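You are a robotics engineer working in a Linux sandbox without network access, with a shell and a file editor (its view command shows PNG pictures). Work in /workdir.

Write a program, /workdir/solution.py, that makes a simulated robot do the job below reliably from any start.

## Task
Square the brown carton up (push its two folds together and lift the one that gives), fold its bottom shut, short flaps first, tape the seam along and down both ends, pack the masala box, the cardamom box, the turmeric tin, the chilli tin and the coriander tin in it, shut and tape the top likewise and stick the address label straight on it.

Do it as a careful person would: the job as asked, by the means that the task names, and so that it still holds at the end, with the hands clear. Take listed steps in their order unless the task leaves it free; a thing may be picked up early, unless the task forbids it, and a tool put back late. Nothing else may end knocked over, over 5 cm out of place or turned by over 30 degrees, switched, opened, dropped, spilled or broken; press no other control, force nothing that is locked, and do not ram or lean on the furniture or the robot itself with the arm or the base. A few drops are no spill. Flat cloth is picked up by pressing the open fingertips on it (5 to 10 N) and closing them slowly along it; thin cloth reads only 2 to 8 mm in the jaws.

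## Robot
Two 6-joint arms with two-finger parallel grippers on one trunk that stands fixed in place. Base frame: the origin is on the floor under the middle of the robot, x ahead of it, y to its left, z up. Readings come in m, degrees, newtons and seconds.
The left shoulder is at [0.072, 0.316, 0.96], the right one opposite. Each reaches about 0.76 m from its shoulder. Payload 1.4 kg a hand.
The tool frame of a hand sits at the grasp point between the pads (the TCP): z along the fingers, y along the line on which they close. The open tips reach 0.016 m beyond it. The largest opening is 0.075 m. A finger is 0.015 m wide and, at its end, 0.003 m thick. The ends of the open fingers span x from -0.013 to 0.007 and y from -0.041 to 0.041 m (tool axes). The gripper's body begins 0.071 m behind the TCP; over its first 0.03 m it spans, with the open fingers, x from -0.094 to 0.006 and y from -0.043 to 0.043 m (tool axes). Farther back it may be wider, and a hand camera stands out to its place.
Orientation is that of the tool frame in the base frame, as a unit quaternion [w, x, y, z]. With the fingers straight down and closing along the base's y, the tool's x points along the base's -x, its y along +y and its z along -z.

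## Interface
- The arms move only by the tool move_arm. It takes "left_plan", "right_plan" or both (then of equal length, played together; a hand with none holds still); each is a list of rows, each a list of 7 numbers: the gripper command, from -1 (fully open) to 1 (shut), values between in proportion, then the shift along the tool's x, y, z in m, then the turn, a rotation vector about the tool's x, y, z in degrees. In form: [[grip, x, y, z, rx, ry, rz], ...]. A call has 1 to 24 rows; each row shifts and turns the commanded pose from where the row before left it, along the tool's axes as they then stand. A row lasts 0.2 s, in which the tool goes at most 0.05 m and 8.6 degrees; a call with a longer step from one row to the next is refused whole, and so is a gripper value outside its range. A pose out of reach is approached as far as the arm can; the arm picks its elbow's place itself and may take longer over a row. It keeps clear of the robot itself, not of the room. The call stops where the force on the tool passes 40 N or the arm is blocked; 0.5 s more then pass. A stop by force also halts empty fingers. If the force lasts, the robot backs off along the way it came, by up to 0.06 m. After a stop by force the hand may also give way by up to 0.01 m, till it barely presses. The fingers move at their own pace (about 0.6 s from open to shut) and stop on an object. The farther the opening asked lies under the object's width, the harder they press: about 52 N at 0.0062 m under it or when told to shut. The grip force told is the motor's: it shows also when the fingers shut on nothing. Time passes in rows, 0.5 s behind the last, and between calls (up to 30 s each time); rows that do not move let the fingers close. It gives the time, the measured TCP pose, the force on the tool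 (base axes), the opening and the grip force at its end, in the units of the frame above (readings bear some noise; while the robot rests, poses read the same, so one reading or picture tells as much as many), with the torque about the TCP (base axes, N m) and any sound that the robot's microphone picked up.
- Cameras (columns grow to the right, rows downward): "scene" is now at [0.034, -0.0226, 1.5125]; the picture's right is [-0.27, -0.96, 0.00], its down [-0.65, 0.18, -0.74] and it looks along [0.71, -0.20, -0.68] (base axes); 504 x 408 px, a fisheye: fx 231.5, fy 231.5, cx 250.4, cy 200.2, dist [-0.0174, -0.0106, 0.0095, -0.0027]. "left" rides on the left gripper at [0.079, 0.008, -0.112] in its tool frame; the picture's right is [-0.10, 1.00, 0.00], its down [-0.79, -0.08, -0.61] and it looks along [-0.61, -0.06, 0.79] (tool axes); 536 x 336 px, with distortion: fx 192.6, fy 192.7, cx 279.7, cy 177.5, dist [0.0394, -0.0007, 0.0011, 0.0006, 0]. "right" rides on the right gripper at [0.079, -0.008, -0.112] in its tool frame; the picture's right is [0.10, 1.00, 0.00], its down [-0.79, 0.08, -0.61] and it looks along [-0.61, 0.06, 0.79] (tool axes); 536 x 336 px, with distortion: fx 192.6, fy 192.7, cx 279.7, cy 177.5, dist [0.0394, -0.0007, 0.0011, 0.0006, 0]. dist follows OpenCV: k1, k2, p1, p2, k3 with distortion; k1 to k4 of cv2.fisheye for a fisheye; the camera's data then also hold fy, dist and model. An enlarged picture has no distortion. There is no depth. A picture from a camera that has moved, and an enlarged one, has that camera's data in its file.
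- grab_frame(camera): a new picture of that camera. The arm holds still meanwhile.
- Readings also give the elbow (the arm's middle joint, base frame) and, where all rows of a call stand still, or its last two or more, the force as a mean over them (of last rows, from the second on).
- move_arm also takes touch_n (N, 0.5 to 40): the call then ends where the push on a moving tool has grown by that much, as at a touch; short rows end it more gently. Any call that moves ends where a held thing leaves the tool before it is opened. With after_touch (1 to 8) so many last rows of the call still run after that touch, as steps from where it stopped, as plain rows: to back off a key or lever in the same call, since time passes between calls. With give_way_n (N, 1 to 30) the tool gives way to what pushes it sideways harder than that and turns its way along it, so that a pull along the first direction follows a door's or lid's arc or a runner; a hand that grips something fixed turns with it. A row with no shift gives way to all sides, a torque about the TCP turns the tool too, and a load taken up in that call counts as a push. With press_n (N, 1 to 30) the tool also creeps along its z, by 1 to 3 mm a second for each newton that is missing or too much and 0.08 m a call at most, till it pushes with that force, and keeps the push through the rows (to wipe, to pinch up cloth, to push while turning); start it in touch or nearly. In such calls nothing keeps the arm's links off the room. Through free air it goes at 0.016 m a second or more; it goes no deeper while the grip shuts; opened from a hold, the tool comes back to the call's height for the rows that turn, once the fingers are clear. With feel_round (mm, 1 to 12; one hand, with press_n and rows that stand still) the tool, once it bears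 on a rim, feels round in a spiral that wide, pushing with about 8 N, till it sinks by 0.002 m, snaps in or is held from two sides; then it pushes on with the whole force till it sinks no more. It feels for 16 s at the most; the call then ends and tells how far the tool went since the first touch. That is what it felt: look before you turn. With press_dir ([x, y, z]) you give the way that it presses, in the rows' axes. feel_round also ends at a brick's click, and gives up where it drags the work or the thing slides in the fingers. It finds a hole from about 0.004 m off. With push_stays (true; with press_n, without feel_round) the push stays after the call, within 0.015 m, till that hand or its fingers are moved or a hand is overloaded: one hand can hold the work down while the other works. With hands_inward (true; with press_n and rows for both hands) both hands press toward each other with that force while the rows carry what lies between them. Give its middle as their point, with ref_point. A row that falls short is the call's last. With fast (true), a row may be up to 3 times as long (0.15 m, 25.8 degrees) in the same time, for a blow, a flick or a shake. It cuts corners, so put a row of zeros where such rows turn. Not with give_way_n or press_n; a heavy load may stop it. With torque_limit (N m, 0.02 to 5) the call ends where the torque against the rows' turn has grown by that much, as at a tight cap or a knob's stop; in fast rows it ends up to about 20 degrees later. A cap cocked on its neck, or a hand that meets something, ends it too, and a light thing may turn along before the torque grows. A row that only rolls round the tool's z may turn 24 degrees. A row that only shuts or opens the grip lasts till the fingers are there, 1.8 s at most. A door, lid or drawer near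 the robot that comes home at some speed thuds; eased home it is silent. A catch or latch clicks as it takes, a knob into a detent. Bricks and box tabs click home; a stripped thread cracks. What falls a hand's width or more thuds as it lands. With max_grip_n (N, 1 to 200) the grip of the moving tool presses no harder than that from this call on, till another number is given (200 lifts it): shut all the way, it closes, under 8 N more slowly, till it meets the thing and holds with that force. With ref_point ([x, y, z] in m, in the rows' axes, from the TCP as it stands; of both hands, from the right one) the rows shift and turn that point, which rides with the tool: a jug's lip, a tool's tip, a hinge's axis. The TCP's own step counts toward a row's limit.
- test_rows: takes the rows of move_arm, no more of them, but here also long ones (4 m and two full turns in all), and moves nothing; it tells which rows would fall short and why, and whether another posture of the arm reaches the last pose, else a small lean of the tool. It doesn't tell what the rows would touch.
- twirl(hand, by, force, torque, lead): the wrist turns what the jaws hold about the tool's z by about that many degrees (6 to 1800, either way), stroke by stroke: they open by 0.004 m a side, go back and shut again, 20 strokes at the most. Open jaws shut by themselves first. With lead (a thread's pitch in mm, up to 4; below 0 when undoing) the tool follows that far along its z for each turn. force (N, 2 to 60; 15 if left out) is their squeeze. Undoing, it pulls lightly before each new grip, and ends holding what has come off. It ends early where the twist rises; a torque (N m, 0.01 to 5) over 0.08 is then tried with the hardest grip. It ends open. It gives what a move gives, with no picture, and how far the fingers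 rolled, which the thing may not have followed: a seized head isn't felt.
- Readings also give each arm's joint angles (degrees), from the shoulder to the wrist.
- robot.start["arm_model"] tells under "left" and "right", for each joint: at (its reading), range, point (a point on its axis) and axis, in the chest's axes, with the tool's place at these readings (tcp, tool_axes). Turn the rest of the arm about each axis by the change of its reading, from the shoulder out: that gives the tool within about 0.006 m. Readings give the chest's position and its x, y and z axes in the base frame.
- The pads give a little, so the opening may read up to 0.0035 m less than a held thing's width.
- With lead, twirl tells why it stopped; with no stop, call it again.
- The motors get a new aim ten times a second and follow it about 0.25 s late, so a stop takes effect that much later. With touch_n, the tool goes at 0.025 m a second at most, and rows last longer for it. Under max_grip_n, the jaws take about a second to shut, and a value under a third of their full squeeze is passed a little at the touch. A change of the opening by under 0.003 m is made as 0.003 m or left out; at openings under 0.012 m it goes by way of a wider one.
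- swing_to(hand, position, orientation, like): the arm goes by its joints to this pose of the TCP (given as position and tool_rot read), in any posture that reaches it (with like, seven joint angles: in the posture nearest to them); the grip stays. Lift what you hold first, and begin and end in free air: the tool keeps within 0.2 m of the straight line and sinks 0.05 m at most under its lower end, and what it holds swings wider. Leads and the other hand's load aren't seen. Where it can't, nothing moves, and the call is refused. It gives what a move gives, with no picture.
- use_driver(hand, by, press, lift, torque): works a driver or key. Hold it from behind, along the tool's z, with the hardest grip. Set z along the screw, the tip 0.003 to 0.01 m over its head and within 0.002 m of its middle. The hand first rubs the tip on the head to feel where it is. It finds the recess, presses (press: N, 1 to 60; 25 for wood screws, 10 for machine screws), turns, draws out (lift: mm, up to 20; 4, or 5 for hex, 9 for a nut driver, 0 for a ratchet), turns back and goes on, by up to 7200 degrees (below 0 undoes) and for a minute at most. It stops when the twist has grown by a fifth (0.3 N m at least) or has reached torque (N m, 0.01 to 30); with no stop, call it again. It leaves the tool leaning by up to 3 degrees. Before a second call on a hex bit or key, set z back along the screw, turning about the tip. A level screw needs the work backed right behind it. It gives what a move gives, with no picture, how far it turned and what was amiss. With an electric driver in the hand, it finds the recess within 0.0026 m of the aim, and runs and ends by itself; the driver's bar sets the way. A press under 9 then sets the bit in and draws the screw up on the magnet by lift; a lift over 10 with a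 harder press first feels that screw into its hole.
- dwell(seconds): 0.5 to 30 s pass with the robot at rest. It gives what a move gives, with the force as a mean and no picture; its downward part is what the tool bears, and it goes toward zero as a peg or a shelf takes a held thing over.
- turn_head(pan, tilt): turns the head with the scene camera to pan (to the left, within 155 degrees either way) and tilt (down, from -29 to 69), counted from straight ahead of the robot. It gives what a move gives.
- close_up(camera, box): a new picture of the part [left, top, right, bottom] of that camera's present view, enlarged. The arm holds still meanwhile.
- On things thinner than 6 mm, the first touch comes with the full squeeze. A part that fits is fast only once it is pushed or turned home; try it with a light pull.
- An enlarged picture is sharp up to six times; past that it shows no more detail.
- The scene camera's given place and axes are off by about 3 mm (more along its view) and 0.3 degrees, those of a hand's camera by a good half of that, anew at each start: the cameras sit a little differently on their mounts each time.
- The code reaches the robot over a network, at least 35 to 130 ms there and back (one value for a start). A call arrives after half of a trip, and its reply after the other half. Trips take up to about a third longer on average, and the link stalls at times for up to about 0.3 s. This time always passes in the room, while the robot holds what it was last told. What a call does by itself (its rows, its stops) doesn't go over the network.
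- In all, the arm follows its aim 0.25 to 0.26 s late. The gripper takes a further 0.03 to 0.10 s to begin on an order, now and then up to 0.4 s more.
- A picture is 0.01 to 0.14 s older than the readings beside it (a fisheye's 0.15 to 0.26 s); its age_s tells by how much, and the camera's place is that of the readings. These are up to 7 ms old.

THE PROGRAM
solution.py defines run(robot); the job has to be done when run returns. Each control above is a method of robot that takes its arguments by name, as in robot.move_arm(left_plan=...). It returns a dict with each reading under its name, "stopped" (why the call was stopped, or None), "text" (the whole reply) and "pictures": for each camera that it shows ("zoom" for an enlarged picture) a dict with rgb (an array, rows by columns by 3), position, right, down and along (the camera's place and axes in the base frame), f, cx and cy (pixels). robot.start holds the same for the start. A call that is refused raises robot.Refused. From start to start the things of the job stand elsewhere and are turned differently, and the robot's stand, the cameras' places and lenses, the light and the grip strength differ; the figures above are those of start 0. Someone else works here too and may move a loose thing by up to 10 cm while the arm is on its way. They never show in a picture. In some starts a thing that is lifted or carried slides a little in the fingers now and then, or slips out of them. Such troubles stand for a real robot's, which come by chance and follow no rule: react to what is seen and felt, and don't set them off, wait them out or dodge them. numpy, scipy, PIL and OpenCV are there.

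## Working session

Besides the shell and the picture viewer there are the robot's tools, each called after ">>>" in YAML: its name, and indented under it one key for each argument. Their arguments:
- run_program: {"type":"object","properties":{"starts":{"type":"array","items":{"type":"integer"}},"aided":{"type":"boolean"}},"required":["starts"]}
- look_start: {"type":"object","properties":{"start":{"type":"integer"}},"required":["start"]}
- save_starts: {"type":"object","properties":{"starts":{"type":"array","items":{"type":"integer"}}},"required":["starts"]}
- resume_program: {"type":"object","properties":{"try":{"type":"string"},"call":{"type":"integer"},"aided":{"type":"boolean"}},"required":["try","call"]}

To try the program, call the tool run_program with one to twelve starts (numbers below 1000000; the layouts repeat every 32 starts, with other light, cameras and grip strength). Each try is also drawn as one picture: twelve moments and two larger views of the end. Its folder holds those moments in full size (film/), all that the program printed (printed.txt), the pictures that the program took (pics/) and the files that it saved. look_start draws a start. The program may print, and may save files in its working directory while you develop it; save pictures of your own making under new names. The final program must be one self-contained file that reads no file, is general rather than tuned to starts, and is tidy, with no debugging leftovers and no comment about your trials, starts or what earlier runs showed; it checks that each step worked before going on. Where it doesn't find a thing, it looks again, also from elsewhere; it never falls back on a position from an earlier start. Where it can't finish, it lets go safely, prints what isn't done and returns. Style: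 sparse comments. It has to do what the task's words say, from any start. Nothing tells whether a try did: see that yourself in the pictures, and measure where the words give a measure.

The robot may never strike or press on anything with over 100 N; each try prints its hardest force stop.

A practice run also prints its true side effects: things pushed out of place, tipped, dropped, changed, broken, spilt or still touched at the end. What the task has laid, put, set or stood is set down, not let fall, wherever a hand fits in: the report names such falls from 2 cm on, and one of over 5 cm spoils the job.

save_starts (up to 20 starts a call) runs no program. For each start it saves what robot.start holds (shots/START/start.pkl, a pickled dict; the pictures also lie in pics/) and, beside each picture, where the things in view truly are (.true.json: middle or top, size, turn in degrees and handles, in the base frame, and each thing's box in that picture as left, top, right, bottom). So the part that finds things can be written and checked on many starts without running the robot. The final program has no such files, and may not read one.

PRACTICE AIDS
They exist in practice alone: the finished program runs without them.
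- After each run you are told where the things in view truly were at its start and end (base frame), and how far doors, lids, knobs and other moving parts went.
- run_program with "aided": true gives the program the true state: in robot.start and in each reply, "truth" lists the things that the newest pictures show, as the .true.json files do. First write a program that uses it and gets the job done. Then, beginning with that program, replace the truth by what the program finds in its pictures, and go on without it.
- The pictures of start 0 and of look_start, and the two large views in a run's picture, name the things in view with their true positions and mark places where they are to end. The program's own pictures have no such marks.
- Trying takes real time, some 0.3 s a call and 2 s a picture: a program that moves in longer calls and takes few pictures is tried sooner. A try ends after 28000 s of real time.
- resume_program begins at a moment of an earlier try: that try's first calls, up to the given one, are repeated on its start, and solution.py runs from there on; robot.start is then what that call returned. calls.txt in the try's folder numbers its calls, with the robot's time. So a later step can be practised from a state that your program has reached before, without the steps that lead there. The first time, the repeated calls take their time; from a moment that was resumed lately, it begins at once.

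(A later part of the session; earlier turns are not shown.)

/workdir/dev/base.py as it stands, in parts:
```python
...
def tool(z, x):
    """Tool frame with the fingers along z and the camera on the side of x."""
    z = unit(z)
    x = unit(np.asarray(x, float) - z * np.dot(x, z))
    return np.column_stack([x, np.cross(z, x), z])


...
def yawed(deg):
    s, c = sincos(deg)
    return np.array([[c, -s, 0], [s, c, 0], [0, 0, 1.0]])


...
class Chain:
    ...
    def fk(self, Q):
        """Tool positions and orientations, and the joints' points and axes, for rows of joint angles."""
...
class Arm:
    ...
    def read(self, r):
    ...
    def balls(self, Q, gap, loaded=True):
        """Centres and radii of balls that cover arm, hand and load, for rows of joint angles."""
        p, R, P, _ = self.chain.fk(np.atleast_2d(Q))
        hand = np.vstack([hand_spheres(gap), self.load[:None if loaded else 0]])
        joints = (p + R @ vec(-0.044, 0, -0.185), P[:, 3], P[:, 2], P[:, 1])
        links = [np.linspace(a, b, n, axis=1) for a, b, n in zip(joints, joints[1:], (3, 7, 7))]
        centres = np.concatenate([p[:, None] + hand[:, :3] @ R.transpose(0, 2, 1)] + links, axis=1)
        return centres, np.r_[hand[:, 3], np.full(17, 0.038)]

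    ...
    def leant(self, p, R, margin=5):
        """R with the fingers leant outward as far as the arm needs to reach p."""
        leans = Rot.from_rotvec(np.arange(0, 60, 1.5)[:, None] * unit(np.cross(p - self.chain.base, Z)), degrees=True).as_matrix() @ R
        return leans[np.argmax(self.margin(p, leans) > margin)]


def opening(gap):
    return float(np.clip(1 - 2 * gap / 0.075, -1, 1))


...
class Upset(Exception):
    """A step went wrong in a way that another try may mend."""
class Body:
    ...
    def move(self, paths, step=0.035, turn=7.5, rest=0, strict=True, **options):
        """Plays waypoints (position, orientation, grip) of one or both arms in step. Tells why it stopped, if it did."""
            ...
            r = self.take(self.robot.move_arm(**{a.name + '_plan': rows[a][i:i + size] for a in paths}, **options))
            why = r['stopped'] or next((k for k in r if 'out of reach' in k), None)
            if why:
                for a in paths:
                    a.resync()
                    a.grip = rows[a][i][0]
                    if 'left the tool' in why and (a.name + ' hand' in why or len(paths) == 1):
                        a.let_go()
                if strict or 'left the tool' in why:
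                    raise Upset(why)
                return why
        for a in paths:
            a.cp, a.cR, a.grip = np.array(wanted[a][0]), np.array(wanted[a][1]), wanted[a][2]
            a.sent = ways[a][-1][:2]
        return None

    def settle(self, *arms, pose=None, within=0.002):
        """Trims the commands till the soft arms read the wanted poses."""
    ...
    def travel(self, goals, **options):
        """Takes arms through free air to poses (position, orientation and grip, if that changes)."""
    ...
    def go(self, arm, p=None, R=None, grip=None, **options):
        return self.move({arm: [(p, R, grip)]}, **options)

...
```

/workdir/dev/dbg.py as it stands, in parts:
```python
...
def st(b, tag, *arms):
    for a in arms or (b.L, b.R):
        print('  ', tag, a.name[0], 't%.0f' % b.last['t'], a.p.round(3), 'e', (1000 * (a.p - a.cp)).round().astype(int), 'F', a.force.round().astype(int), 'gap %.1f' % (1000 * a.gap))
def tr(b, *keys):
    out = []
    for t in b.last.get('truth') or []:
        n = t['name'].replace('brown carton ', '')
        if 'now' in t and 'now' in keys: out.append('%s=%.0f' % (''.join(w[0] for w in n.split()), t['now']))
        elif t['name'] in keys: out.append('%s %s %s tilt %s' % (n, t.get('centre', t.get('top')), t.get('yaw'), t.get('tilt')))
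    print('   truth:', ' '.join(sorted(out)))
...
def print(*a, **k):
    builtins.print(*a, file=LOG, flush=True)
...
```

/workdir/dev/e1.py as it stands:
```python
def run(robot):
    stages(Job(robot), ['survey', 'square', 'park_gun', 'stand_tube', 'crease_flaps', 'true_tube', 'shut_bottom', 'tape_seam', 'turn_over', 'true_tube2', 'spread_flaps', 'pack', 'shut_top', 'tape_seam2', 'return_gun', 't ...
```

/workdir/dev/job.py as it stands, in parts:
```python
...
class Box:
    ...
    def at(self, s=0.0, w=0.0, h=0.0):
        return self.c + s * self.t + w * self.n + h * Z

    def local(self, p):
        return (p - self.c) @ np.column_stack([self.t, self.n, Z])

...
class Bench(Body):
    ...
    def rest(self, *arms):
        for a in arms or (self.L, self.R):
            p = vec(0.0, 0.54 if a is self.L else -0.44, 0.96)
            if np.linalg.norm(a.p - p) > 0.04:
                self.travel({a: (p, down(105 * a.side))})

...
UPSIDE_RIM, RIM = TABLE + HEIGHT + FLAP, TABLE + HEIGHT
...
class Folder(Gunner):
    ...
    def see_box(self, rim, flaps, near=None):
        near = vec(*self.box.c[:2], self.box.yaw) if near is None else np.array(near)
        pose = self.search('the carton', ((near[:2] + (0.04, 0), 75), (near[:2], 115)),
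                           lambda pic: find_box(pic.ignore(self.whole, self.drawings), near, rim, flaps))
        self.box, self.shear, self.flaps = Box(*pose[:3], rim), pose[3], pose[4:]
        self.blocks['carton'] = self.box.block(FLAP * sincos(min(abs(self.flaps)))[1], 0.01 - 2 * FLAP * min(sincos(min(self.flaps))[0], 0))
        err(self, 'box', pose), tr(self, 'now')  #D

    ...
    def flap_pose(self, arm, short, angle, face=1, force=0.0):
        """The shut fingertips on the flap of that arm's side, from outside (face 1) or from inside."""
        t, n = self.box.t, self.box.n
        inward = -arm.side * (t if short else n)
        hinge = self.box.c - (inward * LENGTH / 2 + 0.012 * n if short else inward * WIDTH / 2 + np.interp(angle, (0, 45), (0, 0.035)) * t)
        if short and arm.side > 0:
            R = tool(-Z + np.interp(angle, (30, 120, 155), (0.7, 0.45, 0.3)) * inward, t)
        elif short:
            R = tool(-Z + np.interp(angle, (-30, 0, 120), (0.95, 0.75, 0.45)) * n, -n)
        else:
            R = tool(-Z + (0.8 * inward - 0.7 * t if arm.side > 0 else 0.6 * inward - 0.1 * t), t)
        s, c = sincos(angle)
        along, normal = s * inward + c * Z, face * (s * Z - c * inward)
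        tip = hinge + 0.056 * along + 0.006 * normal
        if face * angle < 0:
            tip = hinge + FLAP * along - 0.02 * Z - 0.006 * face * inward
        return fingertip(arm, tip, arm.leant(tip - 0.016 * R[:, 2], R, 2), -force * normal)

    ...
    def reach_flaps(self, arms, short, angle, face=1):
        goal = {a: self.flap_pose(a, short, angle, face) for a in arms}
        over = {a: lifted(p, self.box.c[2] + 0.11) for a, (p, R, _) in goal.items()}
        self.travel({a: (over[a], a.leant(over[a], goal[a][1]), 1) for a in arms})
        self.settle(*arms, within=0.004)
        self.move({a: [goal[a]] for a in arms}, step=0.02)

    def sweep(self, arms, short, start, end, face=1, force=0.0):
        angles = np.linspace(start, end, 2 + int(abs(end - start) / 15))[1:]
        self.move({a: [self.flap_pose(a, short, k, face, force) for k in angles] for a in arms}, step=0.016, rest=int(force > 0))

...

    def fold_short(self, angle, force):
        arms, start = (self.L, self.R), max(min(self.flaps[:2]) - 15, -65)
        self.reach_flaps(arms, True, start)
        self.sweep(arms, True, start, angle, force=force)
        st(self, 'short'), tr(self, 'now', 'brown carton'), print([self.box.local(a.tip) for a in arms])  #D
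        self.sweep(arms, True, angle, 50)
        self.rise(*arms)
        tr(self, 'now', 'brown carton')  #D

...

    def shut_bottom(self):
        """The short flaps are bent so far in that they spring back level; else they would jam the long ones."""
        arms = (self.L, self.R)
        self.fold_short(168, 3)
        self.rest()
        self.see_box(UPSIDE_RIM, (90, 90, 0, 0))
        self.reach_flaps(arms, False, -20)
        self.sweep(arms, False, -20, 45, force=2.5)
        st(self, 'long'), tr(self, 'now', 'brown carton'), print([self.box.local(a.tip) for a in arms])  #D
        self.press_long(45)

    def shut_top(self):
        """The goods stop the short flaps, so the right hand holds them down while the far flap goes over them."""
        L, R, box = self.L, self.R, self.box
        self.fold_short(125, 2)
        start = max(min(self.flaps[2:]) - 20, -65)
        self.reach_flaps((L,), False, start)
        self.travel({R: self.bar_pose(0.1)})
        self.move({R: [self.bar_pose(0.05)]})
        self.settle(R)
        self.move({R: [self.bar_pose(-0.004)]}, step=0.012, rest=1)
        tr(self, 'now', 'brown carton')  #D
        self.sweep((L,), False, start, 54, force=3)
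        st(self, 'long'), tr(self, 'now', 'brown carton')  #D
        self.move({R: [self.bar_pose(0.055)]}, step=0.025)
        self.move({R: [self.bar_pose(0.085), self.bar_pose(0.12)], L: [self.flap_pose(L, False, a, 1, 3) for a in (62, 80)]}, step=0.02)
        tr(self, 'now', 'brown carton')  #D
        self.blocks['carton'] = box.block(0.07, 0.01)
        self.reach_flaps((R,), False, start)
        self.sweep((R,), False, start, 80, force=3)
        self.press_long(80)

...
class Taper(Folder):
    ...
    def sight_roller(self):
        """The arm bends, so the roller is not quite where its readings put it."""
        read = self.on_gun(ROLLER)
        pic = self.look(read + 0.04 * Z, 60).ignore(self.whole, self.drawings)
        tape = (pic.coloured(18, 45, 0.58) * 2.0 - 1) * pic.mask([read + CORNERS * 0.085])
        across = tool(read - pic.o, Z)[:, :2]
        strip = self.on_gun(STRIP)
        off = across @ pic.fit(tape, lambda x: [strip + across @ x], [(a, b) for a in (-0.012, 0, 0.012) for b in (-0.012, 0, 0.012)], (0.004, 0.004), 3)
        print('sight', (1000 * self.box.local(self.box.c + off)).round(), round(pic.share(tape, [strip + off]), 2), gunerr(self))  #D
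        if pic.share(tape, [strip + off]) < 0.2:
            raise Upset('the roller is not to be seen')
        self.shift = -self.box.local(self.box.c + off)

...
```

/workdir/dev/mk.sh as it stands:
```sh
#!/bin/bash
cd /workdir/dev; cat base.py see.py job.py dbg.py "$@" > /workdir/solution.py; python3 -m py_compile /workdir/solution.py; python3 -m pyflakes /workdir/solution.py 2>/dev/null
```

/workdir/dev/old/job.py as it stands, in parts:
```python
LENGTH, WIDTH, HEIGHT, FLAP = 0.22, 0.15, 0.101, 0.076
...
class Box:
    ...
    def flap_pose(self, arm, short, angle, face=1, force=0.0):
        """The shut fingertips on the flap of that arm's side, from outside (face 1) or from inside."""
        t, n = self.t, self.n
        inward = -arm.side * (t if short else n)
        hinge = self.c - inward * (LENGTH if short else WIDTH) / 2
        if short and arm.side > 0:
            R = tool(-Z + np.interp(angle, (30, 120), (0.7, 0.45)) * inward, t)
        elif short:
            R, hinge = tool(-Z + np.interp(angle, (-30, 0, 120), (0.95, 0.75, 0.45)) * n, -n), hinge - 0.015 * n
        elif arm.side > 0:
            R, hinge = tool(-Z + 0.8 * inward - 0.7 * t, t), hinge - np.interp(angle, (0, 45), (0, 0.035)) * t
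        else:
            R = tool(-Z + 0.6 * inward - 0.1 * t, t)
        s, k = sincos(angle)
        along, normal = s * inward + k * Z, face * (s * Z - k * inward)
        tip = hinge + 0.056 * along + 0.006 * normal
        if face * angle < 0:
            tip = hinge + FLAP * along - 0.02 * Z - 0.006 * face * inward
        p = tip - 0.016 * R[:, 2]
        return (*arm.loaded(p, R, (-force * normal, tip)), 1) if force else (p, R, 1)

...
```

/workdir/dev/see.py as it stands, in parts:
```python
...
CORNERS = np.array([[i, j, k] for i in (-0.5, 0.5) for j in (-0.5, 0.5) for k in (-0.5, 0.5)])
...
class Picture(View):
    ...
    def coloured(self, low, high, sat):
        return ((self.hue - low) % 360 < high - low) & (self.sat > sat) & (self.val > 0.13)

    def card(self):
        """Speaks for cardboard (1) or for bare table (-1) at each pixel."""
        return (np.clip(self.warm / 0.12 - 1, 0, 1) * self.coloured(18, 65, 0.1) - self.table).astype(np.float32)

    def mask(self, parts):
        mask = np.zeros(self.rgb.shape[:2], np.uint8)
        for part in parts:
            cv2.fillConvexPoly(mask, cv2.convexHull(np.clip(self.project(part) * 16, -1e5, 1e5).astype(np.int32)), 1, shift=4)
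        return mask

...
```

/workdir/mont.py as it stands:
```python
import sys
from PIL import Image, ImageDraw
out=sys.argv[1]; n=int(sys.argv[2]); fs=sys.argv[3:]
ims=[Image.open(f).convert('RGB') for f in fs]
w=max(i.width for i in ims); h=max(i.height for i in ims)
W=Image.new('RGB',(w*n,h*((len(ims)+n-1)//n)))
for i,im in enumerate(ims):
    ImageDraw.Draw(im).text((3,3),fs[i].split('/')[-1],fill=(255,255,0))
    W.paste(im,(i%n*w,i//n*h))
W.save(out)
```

View /tmp/a.png

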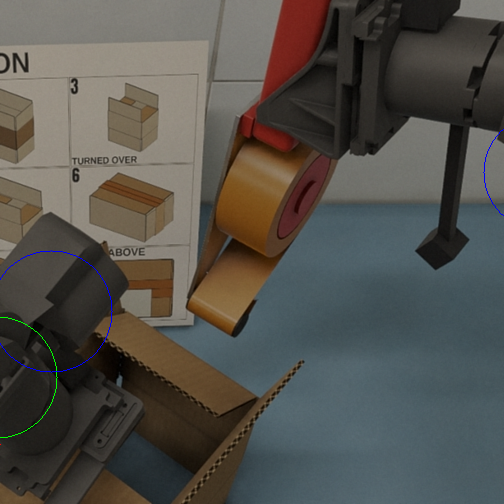

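```bash
cd /workdir/dev; python3 - <<'EOF'
s = open('base.py').read()
s = s.replace("""        p, R, P, _ = self.chain.fk(np.atleast_2d(Q))
        hand =""", """        p, R, P, A = self.chain.fk(np.atleast_2d(Q))
        hand =""")
s = s.replace("""        centres = np.concatenate([p[:, None] + hand[:, :3] @ R.transpose(0, 2, 1)] + links, axis=1)
        return centres, np.r_[hand[:, 3], np.full(17, 0.038)]""", """        motor = joints[0] + 0.062 * self.side * A[:, 4]
        centres = np.concatenate([p[:, None] + hand[:, :3] @ R.transpose(0, 2, 1), motor[:, None], *links], axis=1)
        return centres, np.r_[hand[:, 3], np.full(18, 0.038)]""")
open('base.py','w').write(s)
s = open('job.py').read()
s = s.replace("""        tape = (pic.coloured(18, 45, 0.58) * 2.0 - 1) * pic.mask([read + CORNERS * 0.085])
""", """        pic.free *= pic.mask([read + CORNERS * 0.085]) > pic.mask([self.box.c + CORNERS * (LENGTH + 0.012, WIDTH + 0.012, 0.012) @ yawed(-self.box.yaw)])
        tape = 2 * np.clip(pic.card(), 0, 1) - 1
""")
open('job.py','w').write(s)
EOF
./mk.sh e1.py
```

```text
(no output)
```

>>> resume_program:
  try: "072_start56"
  call: 160
  aided: true

```text
start 56: the program ran to its end; ended at 485 s after 56 calls; force stops 0; side effects: tape gun is still touched; spice carton left bottom is still touched; spice carton front bottom is still touched; picture: runs/074_start56/film.png
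truly, at the start (base frame, m): masala box middle [0.337, 0.451, 0.758], turned 41.0 degrees; brown carton inside top [0.366, 0.141, 0.818], turned -104.0 degrees; cardamom box middle [0.614, 0.327, 0.758], turned -95.0 degrees; turmeric tin middle [0.431, 0.306, 0.76], turned -154.0 degrees; chilli tin middle [0.251, 0.238, 0.76], turned -153.0 degrees; coriander tin middle [0.609, 0.196, 0.76], turned 167.0 degrees; address label middle [0.268, -0.523, 0.815], turned -61.0 degrees; brown carton back bottom flap middle [0.287, 0.006, 0.751], turned to 0.0 degrees (shut 90.0, open 0.0); brown carton back wall middle [0.373, -0.016, 0.751], turned to 178.0 degrees (shut 90.0, open 0.0); brown carton left bottom flap middle [0.336, 0.184, 0.748], turned to 0.0 degrees (shut 90.0, open 0.0); brown carton front bottom flap middle [0.323, 0.151, 0.742], turned to 0.0 degrees (shut 90.0, open 0.0); brown carton back top flap middle [0.459, -0.037, 0.751], turned to 0.0 degrees (shut 90.0, open 0.0); brown carton left wall middle [0.418, 0.164, 0.748], turned to 2.0 degrees (shut 90.0, open 0.0); brown carton front top flap middle [0.496, 0.108, 0.742], turned to 0.0 degrees (shut 90.0, open 0.0); brown carton left top flap middle [0.5, 0.143, 0.748], turned to 0.0 degrees (shut 90.0, open 0.0); red tape gun middle [0.388, -0.331, 0.769], turned 2.0 degrees
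truly, at the end (base frame, m): brown carton middle [0.363, 0.084, 0.866], turned 152.0 degrees; masala box middle [0.337, 0.451, 0.758], turned 41.0 degrees; brown carton inside top [0.328, 0.017, 0.911], turned 152.0 degrees; turmeric tin middle [0.431, 0.374, 0.76], turned -144.0 degrees; chilli tin middle [0.261, 0.505, 0.76], turned -57.0 degrees; address label middle [0.268, -0.523, 0.815], turned -61.0 degrees; brown carton left bottom flap middle [0.392, -0.016, 0.917], turned to 83.7 degrees (shut 90.0, open 0.0); brown carton front bottom flap middle [0.364, 0.085, 0.955], turned to -1.5 degrees (shut 90.0, open 0.0); red tape gun middle [0.441, -0.072, 1.056], turned -29.0 degrees; brown carton back bottom flap middle [0.297, -0.032, 0.95], turned to 30.8 degrees (shut 90.0, open 0.0); brown carton right bottom flap middle [0.26, 0.051, 0.915], turned to 87.3 degrees (shut 90.0, open 0.0); brown carton back wall middle [0.288, -0.05, 0.866], turned to 91.6 degrees (shut 90.0, open 0.0); brown carton right wall middle [0.227, 0.07, 0.866], turned to 88.4 degrees (shut 90.0, open 0.0); brown carton front top flap middle [0.364, 0.085, 0.778], turned to -0.9 degrees (shut 90.0, open 0.0); brown carton back top flap middle [0.288, -0.049, 0.778], turned to 0.5 degrees (shut 90.0, open 0.0); brown carton right top flap middle [0.227, 0.07, 0.782], turned to -0.0 degrees (shut 90.0, open 0.0)
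truly, parts that move: brown carton back bottom flap turns from 90 (shut) to 0 (open) degrees: 0 at the start, -1.4 to 55.8 on the way, 30.8 at the end; brown carton back wall turns from 90 (shut) to 0 (open) degrees: 178 at the start, 87.2 to 178 on the way, 91.6 at the end; brown carton left bottom flap turns from 90 (shut) to 0 (open) degrees: 0 at the start, 0 to 155.2 on the way, 83.7 at the end; brown carton front bottom flap turns from 90 (shut) to 0 (open) degrees: 0 at the start, -2.3 to 10.7 on the way, -1.5 at the end; brown carton back top flap turns from 90 (shut) to 0 (open) degrees: 0 at the start, -0.3 to 1.4 on the way, 0.5 at the end; brown carton left wall turns from 90 (shut) to 0 (open) degrees: 2 at the start, 2 to 92.8 on the way, 88.4 at the end; brown carton front top flap turns from 90 (shut) to 0 (open) degrees: 0 at the start, -4.2 to 1.1 on the way, -0.9 at the end; brown carton left top flap turns from 90 (shut) to 0 (open) degrees: 0 at the start, 0 to 0 on the way, 0 at the end
FAILED tape_seam right hand out of reach, approached as far as the arm can
```

```bash
cd /workdir; ./lg 074 | sed 's/array//g'
```

```text
#### /workdir/runs/074_start56
resumed after true_tube 0.0006
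 short l t378 [0.353 0.056 0.88 ] e [ 19 -14 3] F [ 7 -4 2] gap 0.0
 short r t378 [ 0.507 -0.043 0.885] e [-16 5 6] F [-10 0 6] gap 0.0
 truth: bbf=0 bc [0.474, 0.094, 0.866] 150.0 tilt 90 bw=87 lbf=155 ltf=0 lw=93 rbf=163 rtf=0 rw=93
[([ 0.0888, -0.0129, -0.0527]), ([-0.09 , -0.0134, -0.0465])]
 truth: bbf=1 bc [0.475, 0.093, 0.866] 151.0 tilt 90 bw=88 fbf=-1 lbf=82 lw=92 rbf=87 rtf=0 rw=92
seen box [ 0.439 0.025 150.675 0. 90. 90. -1.75 1.25 ] err [ 1. -2.] -0.3 90
 truth: 
 long l t414 [0.495 0.068 0.968] e [13 15 -2] F [ 0 11 5] gap 0.0
 long r t414 [ 0.436 -0.034 0.976] e [-11 -2 2] F [-9 -8 5] gap 0.0
 truth: bbf=41 bc [0.495, 0.072, 0.866] 152.0 tilt 90 bw=92 fbf=11 ftf=-2 lbf=84 lw=88 rbf=88 rw=88
[([-0.0359, 0.0571, 0.0398]), ([-0.027 , -0.0447, 0.0456])]
 shut l t416 [0.474 0.041 0.929] e [0 1 5] F [4 1 6] gap 0.0
 shut r t416 [ 0.451 -0.016 0.935] e [1 5 8] F [-1 0 4] gap 0.0
 truth: bbf=56 bc [0.476, 0.033, 0.866] 151.0 tilt 90 bw=93 fbf=1 ftf=-4 lbf=87 lw=87 rbf=89 rw=87
seen box [ 0.437 -0.035 151.45 0. 90. 90. 1.125 41.25 ] err [-2. 0.] 0.4 90
 truth: 
== shut_bottom @190 t=433 cpu=4
gun hover (([2., 1., 1.]), (-0.2))
 gun r t446 [ 0.336 -0.27 0.767] e [0 0 0] F [0 1 3] gap 21.8
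 pin l t462 [0.357 0.016 0.919] e [ 3 -2 5] F [0 1 5] gap 59.4
 truth: bbf=33 bc [0.456, 0.033, 0.866] 152.0 tilt 90 bw=92 fbf=-2 lbf=82 rbf=120 rtf=0 rw=88
seen box [ 0.418 -0.033 152. 0. 90. 90. 90. 90. ] err [-2. 2.] 0.0 90
 truth: bbf=33 bw=92 fbf=-2 ftf=-1 lbf=82 rbf=120 rtf=0 rw=88
roll [-0.155, 0.01, 0.0] [-157. 0. 9.] F [-4. 2. -1.] ('err', ([ 0., 14., -3.]), 'true', ([-154., 15., 6.]))
sight [ 3. 12. 0.] 0.8 ('err', ([ 0., 14., -3.]), 'true', ([-154., 15., 6.]))
roll [-0.15, -0.05, 0.0] [-149. 2. -50.] F [-7. 4. -3.] ('err', ([ 2., 17., -2.]), 'true', ([-146., 8., -53.]))
roll [-0.124, -0.05, 0.0, 7.0] [-38. -17. -46.] F [ 1. -1. -6.] ('err', ([ 1., 14., -4.]), 'true', ([-122., -9., -51.]))
roll [-0.124, -0.03, 0.0, 7.0, -1.0] [-90. 1. -30.] F [-10. 2. -3.] ('err', ([-4., 14., -2.]), 'true', ([-123., 1., -31.]))
roll [-0.124, -0.01, 0.0, 0.0, -1.0] [-124. 14. -3.] F [-1. 0. -2.] ('err', ([ 1., 14., -2.]), 'true', ([-144., 15., -5.]))
roll [-0.103, 0.02, 10.0] [-106. 11. 29.] F [-2. 3. -2.] ('err', ([-1., 15., 0.]), 'true', ([-127., 13., 29.]))
roll [-0.103, 0.012, 12.0, 0.3, 7.0] [-99. -24. -8.] F [-5. 3. -2.] ('err', ([-3., 12., -2.]), 'true', ([-123., -25., -10.]))
 [t=484.8] right hand out of reach, approached as far as the arm can: row 1 (row 1: the arm would meet the other arm; short by 0.007 m and 0.0 degrees)
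FAILED tape_seam right hand out of reach, approached as far as the arm can
 truth: bbf=31 bc [0.363, 0.084, 0.866] 152.0 tilt 90 bw=92 fbf=-2 lbf=84 lw=88 rbf=87 rw=88
```

```bash
cd /workdir/dev; python3 - <<'EOF'
s = open('job.py').read()
s = s.replace("np.interp(angle, (30, 120, 155), (0.7, 0.45, 0.3))", "np.interp(angle, (30, 120), (0.7, 0.45))")
s = s.replace('''    def fold_short(self, angle, force):
        arms, start = (self.L, self.R), max(min(self.flaps[:2]) - 15, -65)
        self.reach_flaps(arms, True, start)
        self.sweep(arms, True, start, angle, force=force)
        st(self, 'short'), tr(self, 'now', 'brown carton'), print([self.box.local(a.tip) for a in arms])  #D
        self.sweep(arms, True, angle, 50)
''', '''    def fold_short(self):
        arms, start = (self.L, self.R), max(min(self.flaps[:2]) - 15, -65)
        self.reach_flaps(arms, True, start)
        self.sweep(arms, True, start, 125, force=2)
        tr(self, 'now', 'brown carton'), print('short', [self.box.local(a.tip).round(3) for a in arms])  #D
        self.sweep(arms, True, 125, 50)
''')
s = s.replace("self.fold_short(125, 2)", "self.fold_short()")
old = s[s.index("    def shut_bottom(self):"):s.index("        self.reach_flaps(arms, False, -20)")]
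new = '''    def nip(self, end):
        """Squeezes a short flap flat against the inside of its wall, so that it springs back level."""
        R, Q = self.R, tool(-Z + 0.45 * self.box.n, -self.box.n)

        def straddle(h, gap=0.06, off=0.0):
            p = self.box.at(end * (LENGTH / 2 + 0.002 + off - gap / 2), 0.005, h) - 0.016 * Q[:, 2]
            return p, R.leant(p, Q, 3), opening(gap)

        self.travel({R: straddle(0.095, off=0.01)})
        self.go(R, *straddle(0.045, off=0.01))
        self.settle(R, within=0.003)
        self.move({R: [straddle(-0.01, off=0.01), straddle(-0.048, off=0.002)]}, step=0.012)
        self.move({R: [straddle(-0.048, gap) for gap in (0.045, 0.03, 0.018, 0.008)]}, max_grip_n=200, rest=3)
        st(self, 'nip', R), tr(self, 'now', 'brown carton')  #D
        self.move({R: [straddle(-0.045, 0.03), straddle(-0.03, 0.05, 0.004), straddle(0.01, off=0.01), straddle(0.095)]}, step=0.02)
        tr(self, 'now', 'brown carton')  #D

    def shut_bottom(self):
        """The short flaps have to lie level, or they jam the long ones."""
        arms = (self.L, self.R)
        self.fold_short()
        self.rest(self.L)
        for end in (-1, 1):
            self.nip(end)
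        self.rest()
        self.see_box(UPSIDE_RIM, (90, 90, 0, 0))
'''
s = s.replace(old, new)
s = s.replace("""        st(self, 'long'), tr(self, 'now', 'brown carton'), print([self.box.local(a.tip) for a in arms])  #D
""", """        tr(self, 'now', 'brown carton'), print('long', [self.box.local(a.tip).round(3) for a in arms])  #D
        if (self.L.tip - self.R.tip) @ self.box.n > 0.094:
            raise Upset('the long flaps are jammed')
""")
open('job.py','w').write(s)
EOF
./mk.sh e1.py; sed -i "s/sed 's\/np.float64\/\/g;/sed 's\/array\/\/g; s\/np.float64\/\/g;/" ../lg; cat ../lg
```

```text
#!/bin/bash
# usage: lg RUN [pattern of the stage to start from]
for d in /workdir/runs/$1_*; do echo "#### $d"; if [ -n "$2" ]; then sed -n "/$2/,\$p" $d/log.txt; else cat $d/log.txt; fi | sed 's/array//g; s/np.float64//g; s/brown carton /bc /g; s/=-0/=0/g; s/   */ /g' | cut -c1-200; done
```

>>> resume_program:
  try: "072_start56"
  call: 160
  aided: true

```text
start 56: the program ran to its end; ended at 398 s after 18 calls; force stops 0; side effects: spice carton left is still touched; spice carton left bottom is still touched; picture: runs/075_start56/film.png
truly, at the start (base frame, m): masala box middle [0.337, 0.451, 0.758], turned 41.0 degrees; brown carton inside top [0.366, 0.141, 0.818], turned -104.0 degrees; cardamom box middle [0.614, 0.327, 0.758], turned -95.0 degrees; turmeric tin middle [0.431, 0.306, 0.76], turned -154.0 degrees; chilli tin middle [0.251, 0.238, 0.76], turned -153.0 degrees; coriander tin middle [0.609, 0.196, 0.76], turned 167.0 degrees; address label middle [0.268, -0.523, 0.815], turned -61.0 degrees; brown carton back bottom flap middle [0.287, 0.006, 0.751], turned to 0.0 degrees (shut 90.0, open 0.0); brown carton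 back wall middle [0.373, -0.016, 0.751], turned to 178.0 degrees (shut 90.0, open 0.0); brown carton left bottom flap middle [0.336, 0.184, 0.748], turned to 0.0 degrees (shut 90.0, open 0.0); brown carton front bottom flap middle [0.323, 0.151, 0.742], turned to 0.0 degrees (shut 90.0, open 0.0); brown carton back top flap middle [0.459, -0.037, 0.751], turned to 0.0 degrees (shut 90.0, open 0.0); brown carton left wall middle [0.418, 0.164, 0.748], turned to 2.0 degrees (shut 90.0, open 0.0); brown carton front top flap middle [0.496, 0.108, 0.742], turned to 0.0 degrees (shut 90.0, open 0.0); brown carton left top flap middle [0.5, 0.143, 0.748], turned to 0.0 degrees (shut 90.0, open 0.0); red tape gun middle [0.388, -0.331, 0.769], turned 2.0 degrees
truly, at the end (base frame, m): brown carton middle [0.476, 0.087, 0.866], turned 151.0 degrees; masala box middle [0.337, 0.451, 0.758], turned 41.0 degrees; brown carton inside top [0.439, 0.02, 0.911], turned 151.0 degrees; cardamom box middle [0.614, 0.327, 0.758], turned -95.0 degrees; turmeric tin middle [0.431, 0.374, 0.76], turned -144.0 degrees; chilli tin middle [0.261, 0.505, 0.76], turned -57.0 degrees; coriander tin middle [0.458, 0.474, 0.76], turned -170.0 degrees; address label middle [0.268, -0.523, 0.815], turned -61.0 degrees; brown carton left bottom flap middle [0.531, -0.03, 0.875], turned to 172.0 degrees (shut 90.0, open 0.0); brown carton left wall middle [0.535, -0.033, 0.866], turned to 88.6 degrees (shut 90.0, open 0.0); brown carton left top flap middle [0.535, -0.033, 0.782], turned to -0.0 degrees (shut 90.0, open 0.0); brown carton back wall middle [0.399, -0.046, 0.866], turned to 91.4 degrees (shut 90.0, open 0.0); brown carton front bottom flap middle [0.476, 0.088, 0.955], turned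 to -0.6 degrees (shut 90.0, open 0.0); brown carton back bottom flap middle [0.399, -0.046, 0.955], turned to 0.9 degrees (shut 90.0, open 0.0); brown carton front top flap middle [0.475, 0.086, 0.778], turned to 1.3 degrees (shut 90.0, open 0.0); brown carton back top flap middle [0.399, -0.046, 0.778], turned to -0.6 degrees (shut 90.0, open 0.0)
truly, parts that move: brown carton back bottom flap turns from 90 (shut) to 0 (open) degrees: 0 at the start, -2.3 to 0.9 on the way, 0.9 at the end; brown carton back wall turns from 90 (shut) to 0 (open) degrees: 178 at the start, 91.4 to 178 on the way, 91.4 at the end; brown carton left bottom flap turns from 90 (shut) to 0 (open) degrees: 0 at the start, 0 to 172 on the way, 172 at the end; brown carton front bottom flap turns from 90 (shut) to 0 (open) degrees: 0 at the start, -0.6 to 0 on the way, -0.6 at the end; brown carton back top flap turns from 90 (shut) to 0 (open) degrees: 0 at the start, -0.6 to 1.3 on the way, -0.6 at the end; brown carton left wall turns from 90 (shut) to 0 (open) degrees: 2 at the start, 2 to 88.6 on the way, 88.6 at the end; brown carton front top flap turns from 90 (shut) to 0 (open) degrees: 0 at the start, 0 to 1.3 on the way, 1.3 at the end; brown carton left top flap turns from 90 (shut) to 0 (open) degrees: 0 at the start, 0 to 0 on the way, -0 at the end
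FAILED shut_bottom stopped in row 7 (right hand): the held thing left the tool; the commanded pose is now the measured one
```

```bash
cd /workdir; ./lg 075
```

```text
#### /workdir/runs/075_start56
resumed after true_tube 0.0006
 truth: bbf=-1 bc [0.482, 0.086, 0.866] 148.0 tilt 90 bw=92 fbf=-1 lbf=116 lw=88 rbf=121 rtf=0 rw=88
short [([ 0.058, -0.013, -0.023]), ([-0.06 , -0.016, -0.025])]
 truth: bbf=-1 bc [0.482, 0.086, 0.866] 148.0 tilt 90 bw=92 fbf=-1 lbf=60 lw=88 rbf=62 rtf=0 rw=88
 [t=397.4] STOP stopped in row 7 (right hand): the held thing left the tool
FAILED shut_bottom stopped in row 7 (right hand): the held thing left the tool; the commanded pose is now the measured one
 truth: bbf=1 bc [0.476, 0.087, 0.866] 151.0 tilt 90 btf=-1 bw=91 fbf=-1 ftf=1 lbf=172 ltf=0 lw=89
```

```bash
cd /workdir/dev; python3 - <<'EOF'
s = open('base.py').read()
s = s.replace("                if strict or 'left the tool' in why:\n", "                if strict:\n")
open('base.py','w').write(s)
s = open('job.py').read()
s = s.replace("""        self.move({R: [straddle(-0.048, gap) for gap in (0.045, 0.03, 0.018, 0.008)]}, max_grip_n=200, rest=3)
""", """        self.move({R: [straddle(-0.048, gap) for gap in (0.045, 0.03, 0.018, 0.012)]}, max_grip_n=200, rest=2, strict=False)
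        self.go(R, grip=opening(0.007), rest=2, strict=False)
""")
open('job.py','w').write(s)
EOF
./mk.sh e1.py
```

```text
(no output)
```

>>> resume_program:
  try: "072_start56"
  call: 160
  aided: true

```text
start 56: the program ran to its end; ended at 440 s after 37 calls; force stops 0; side effects: spice carton back bottom is still touched; spice carton front bottom is still touched; picture: runs/076_start56/film.png
truly, at the start (base frame, m): masala box middle [0.337, 0.451, 0.758], turned 41.0 degrees; brown carton inside top [0.366, 0.141, 0.818], turned -104.0 degrees; cardamom box middle [0.614, 0.327, 0.758], turned -95.0 degrees; turmeric tin middle [0.431, 0.306, 0.76], turned -154.0 degrees; chilli tin middle [0.251, 0.238, 0.76], turned -153.0 degrees; coriander tin middle [0.609, 0.196, 0.76], turned 167.0 degrees; address label middle [0.268, -0.523, 0.815], turned -61.0 degrees; brown carton back bottom flap middle [0.287, 0.006, 0.751], turned to 0.0 degrees (shut 90.0, open 0.0); brown carton back wall middle [0.373, -0.016, 0.751], turned to 178.0 degrees (shut 90.0, open 0.0); brown carton left bottom flap middle [0.336, 0.184, 0.748], turned to 0.0 degrees (shut 90.0, open 0.0); brown carton front bottom flap middle [0.323, 0.151, 0.742], turned to 0.0 degrees (shut 90.0, open 0.0); brown carton back top flap middle [0.459, -0.037, 0.751], turned to 0.0 degrees (shut 90.0, open 0.0); brown carton left wall middle [0.418, 0.164, 0.748], turned to 2.0 degrees (shut 90.0, open 0.0); brown carton front top flap middle [0.496, 0.108, 0.742], turned to 0.0 degrees (shut 90.0, open 0.0); brown carton left top flap middle [0.5, 0.143, 0.748], turned to 0.0 degrees (shut 90.0, open 0.0); red tape gun middle [0.388, -0.331, 0.769], turned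 2.0 degrees
truly, at the end (base frame, m): brown carton middle [0.499, 0.039, 0.866], turned 141.0 degrees; masala box middle [0.337, 0.451, 0.758], turned 41.0 degrees; cardamom box middle [0.614, 0.327, 0.758], turned -95.0 degrees; turmeric tin middle [0.431, 0.374, 0.76], turned -144.0 degrees; chilli tin middle [0.261, 0.505, 0.76], turned -57.0 degrees; address label middle [0.268, -0.523, 0.815], turned -61.0 degrees; brown carton front bottom flap middle [0.493, 0.032, 0.954], turned to 15.0 degrees (shut 90.0, open 0.0); brown carton back bottom flap middle [0.415, -0.055, 0.944], turned to 45.8 degrees (shut 90.0, open 0.0); brown carton left bottom flap middle [0.507, -0.064, 0.909], turned to 96.0 degrees (shut 90.0, open 0.0); brown carton right bottom flap middle [0.39, 0.027, 0.909], turned to 96.5 degrees (shut 90.0, open 0.0); brown carton back wall middle [0.398, -0.076, 0.866], turned to 92.6 degrees (shut 90.0, open 0.0); brown carton right wall middle [0.361, 0.052, 0.866], turned to 87.4 degrees (shut 90.0, open 0.0); brown carton front top flap middle [0.499, 0.039, 0.778], turned to -0.2 degrees (shut 90.0, open 0.0); brown carton back top flap middle [0.399, -0.075, 0.778], turned to 1.9 degrees (shut 90.0, open 0.0); brown carton left top flap middle [0.536, -0.089, 0.782], turned to 0.0 degrees (shut 90.0, open 0.0); brown carton right top flap middle [0.361, 0.052, 0.782], turned to -0.0 degrees (shut 90.0, open 0.0)
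truly, parts that move: brown carton back bottom flap turns from 90 (shut) to 0 (open) degrees: 0 at the start, -2.3 to 45.8 on the way, 45.8 at the end; brown carton back wall turns from 90 (shut) to 0 (open) degrees: 178 at the start, 91.2 to 178 on the way, 92.6 at the end; brown carton left bottom flap turns from 90 (shut) to 0 (open) degrees: 0 at the start, 0 to 172 on the way, 96 at the end; brown carton front bottom flap turns from 90 (shut) to 0 (open) degrees: 0 at the start, -0.6 to 15 on the way, 15 at the end; brown carton back top flap turns from 90 (shut) to 0 (open) degrees: 0 at the start, -0.9 to 1.9 on the way, 1.9 at the end; brown carton left wall turns from 90 (shut) to 0 (open) degrees: 2 at the start, 2 to 88.8 on the way, 87.4 at the end; brown carton front top flap turns from 90 (shut) to 0 (open) degrees: 0 at the start, -0.2 to 1.7 on the way, -0.2 at the end; brown carton left top flap turns from 90 (shut) to 0 (open) degrees: 0 at the start, 0 to 0 on the way, 0 at the end
FAILED shut_bottom the long flaps are jammed
```

```bash
cd /workdir; ./lg 076
```

```text
#### /workdir/runs/076_start56
resumed after true_tube 0.0006
 truth: bbf=-1 bc [0.483, 0.085, 0.866] 148.0 tilt 90 bw=92 fbf=-1 lbf=115 lw=88 rbf=122 rtf=0 rw=88
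short [([ 0.058, -0.013, -0.023]), ([-0.06 , -0.017, -0.025])]
 truth: bbf=-1 bc [0.483, 0.086, 0.866] 149.0 tilt 90 bw=93 fbf=-1 lbf=59 lw=87 rbf=63 rtf=0 rw=87
 nip r t398 [ 0.538 -0.033 0.894] e [ 7 3 10] F [-4 -1 15] gap 9.2
 truth: bbf=3 bc [0.473, 0.085, 0.871] 153.0 tilt 90 btf=-1 bw=91 fbf=-1 ftf=1 lbf=172 ltf=0 lw=89
 truth: bbf=1 bc [0.478, 0.084, 0.866] 153.0 tilt 90 bw=92 fbf=-1 lbf=96 ltf=0 lw=88 rbf=63 rw=88
 nip r t413 [0.35 0.066 0.893] e [ 3 -6 10] F [ 0 -1 17] gap 9.9
 truth: bbf=4 bc [0.485, 0.057, 0.872] 143.0 tilt 90 btf=1 bw=93 fbf=-1 ftf=2 rbf=172 rtf=0 rw=87
 truth: bbf=1 bc [0.488, 0.063, 0.866] 141.0 tilt 90 bw=93 fbf=-1 lbf=96 lw=87 rbf=97 rtf=0 rw=87
seen box [ 0.437 0.004 141.125 0. 90. 90. -1.75 2.5 ] err [-2. 0.] 0.1 90
 truth: 
 truth: bbf=46 bc [0.499, 0.039, 0.866] 141.0 tilt 90 bw=93 fbf=15 ftf=0 lbf=96 lw=87 rbf=96 rw=87
long [([-0.034, 0.051, 0.041]), ([-0.031, -0.046, 0.041])]
FAILED shut_bottom the long flaps are jammed
 truth: bbf=46 bc [0.499, 0.039, 0.866] 141.0 tilt 90 bw=93 fbf=15 ftf=0 lbf=96 lw=87 rbf=96 rw=87
```

```bash
cd /workdir; ls runs/076_start56/film | tail -5; python3 mont.py /tmp/a.png 2 runs/076_start56/p00*.png
```

```text
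07_413s.png
08_436s.png
09_436s.png
10_440s.png
11_440s.png
```

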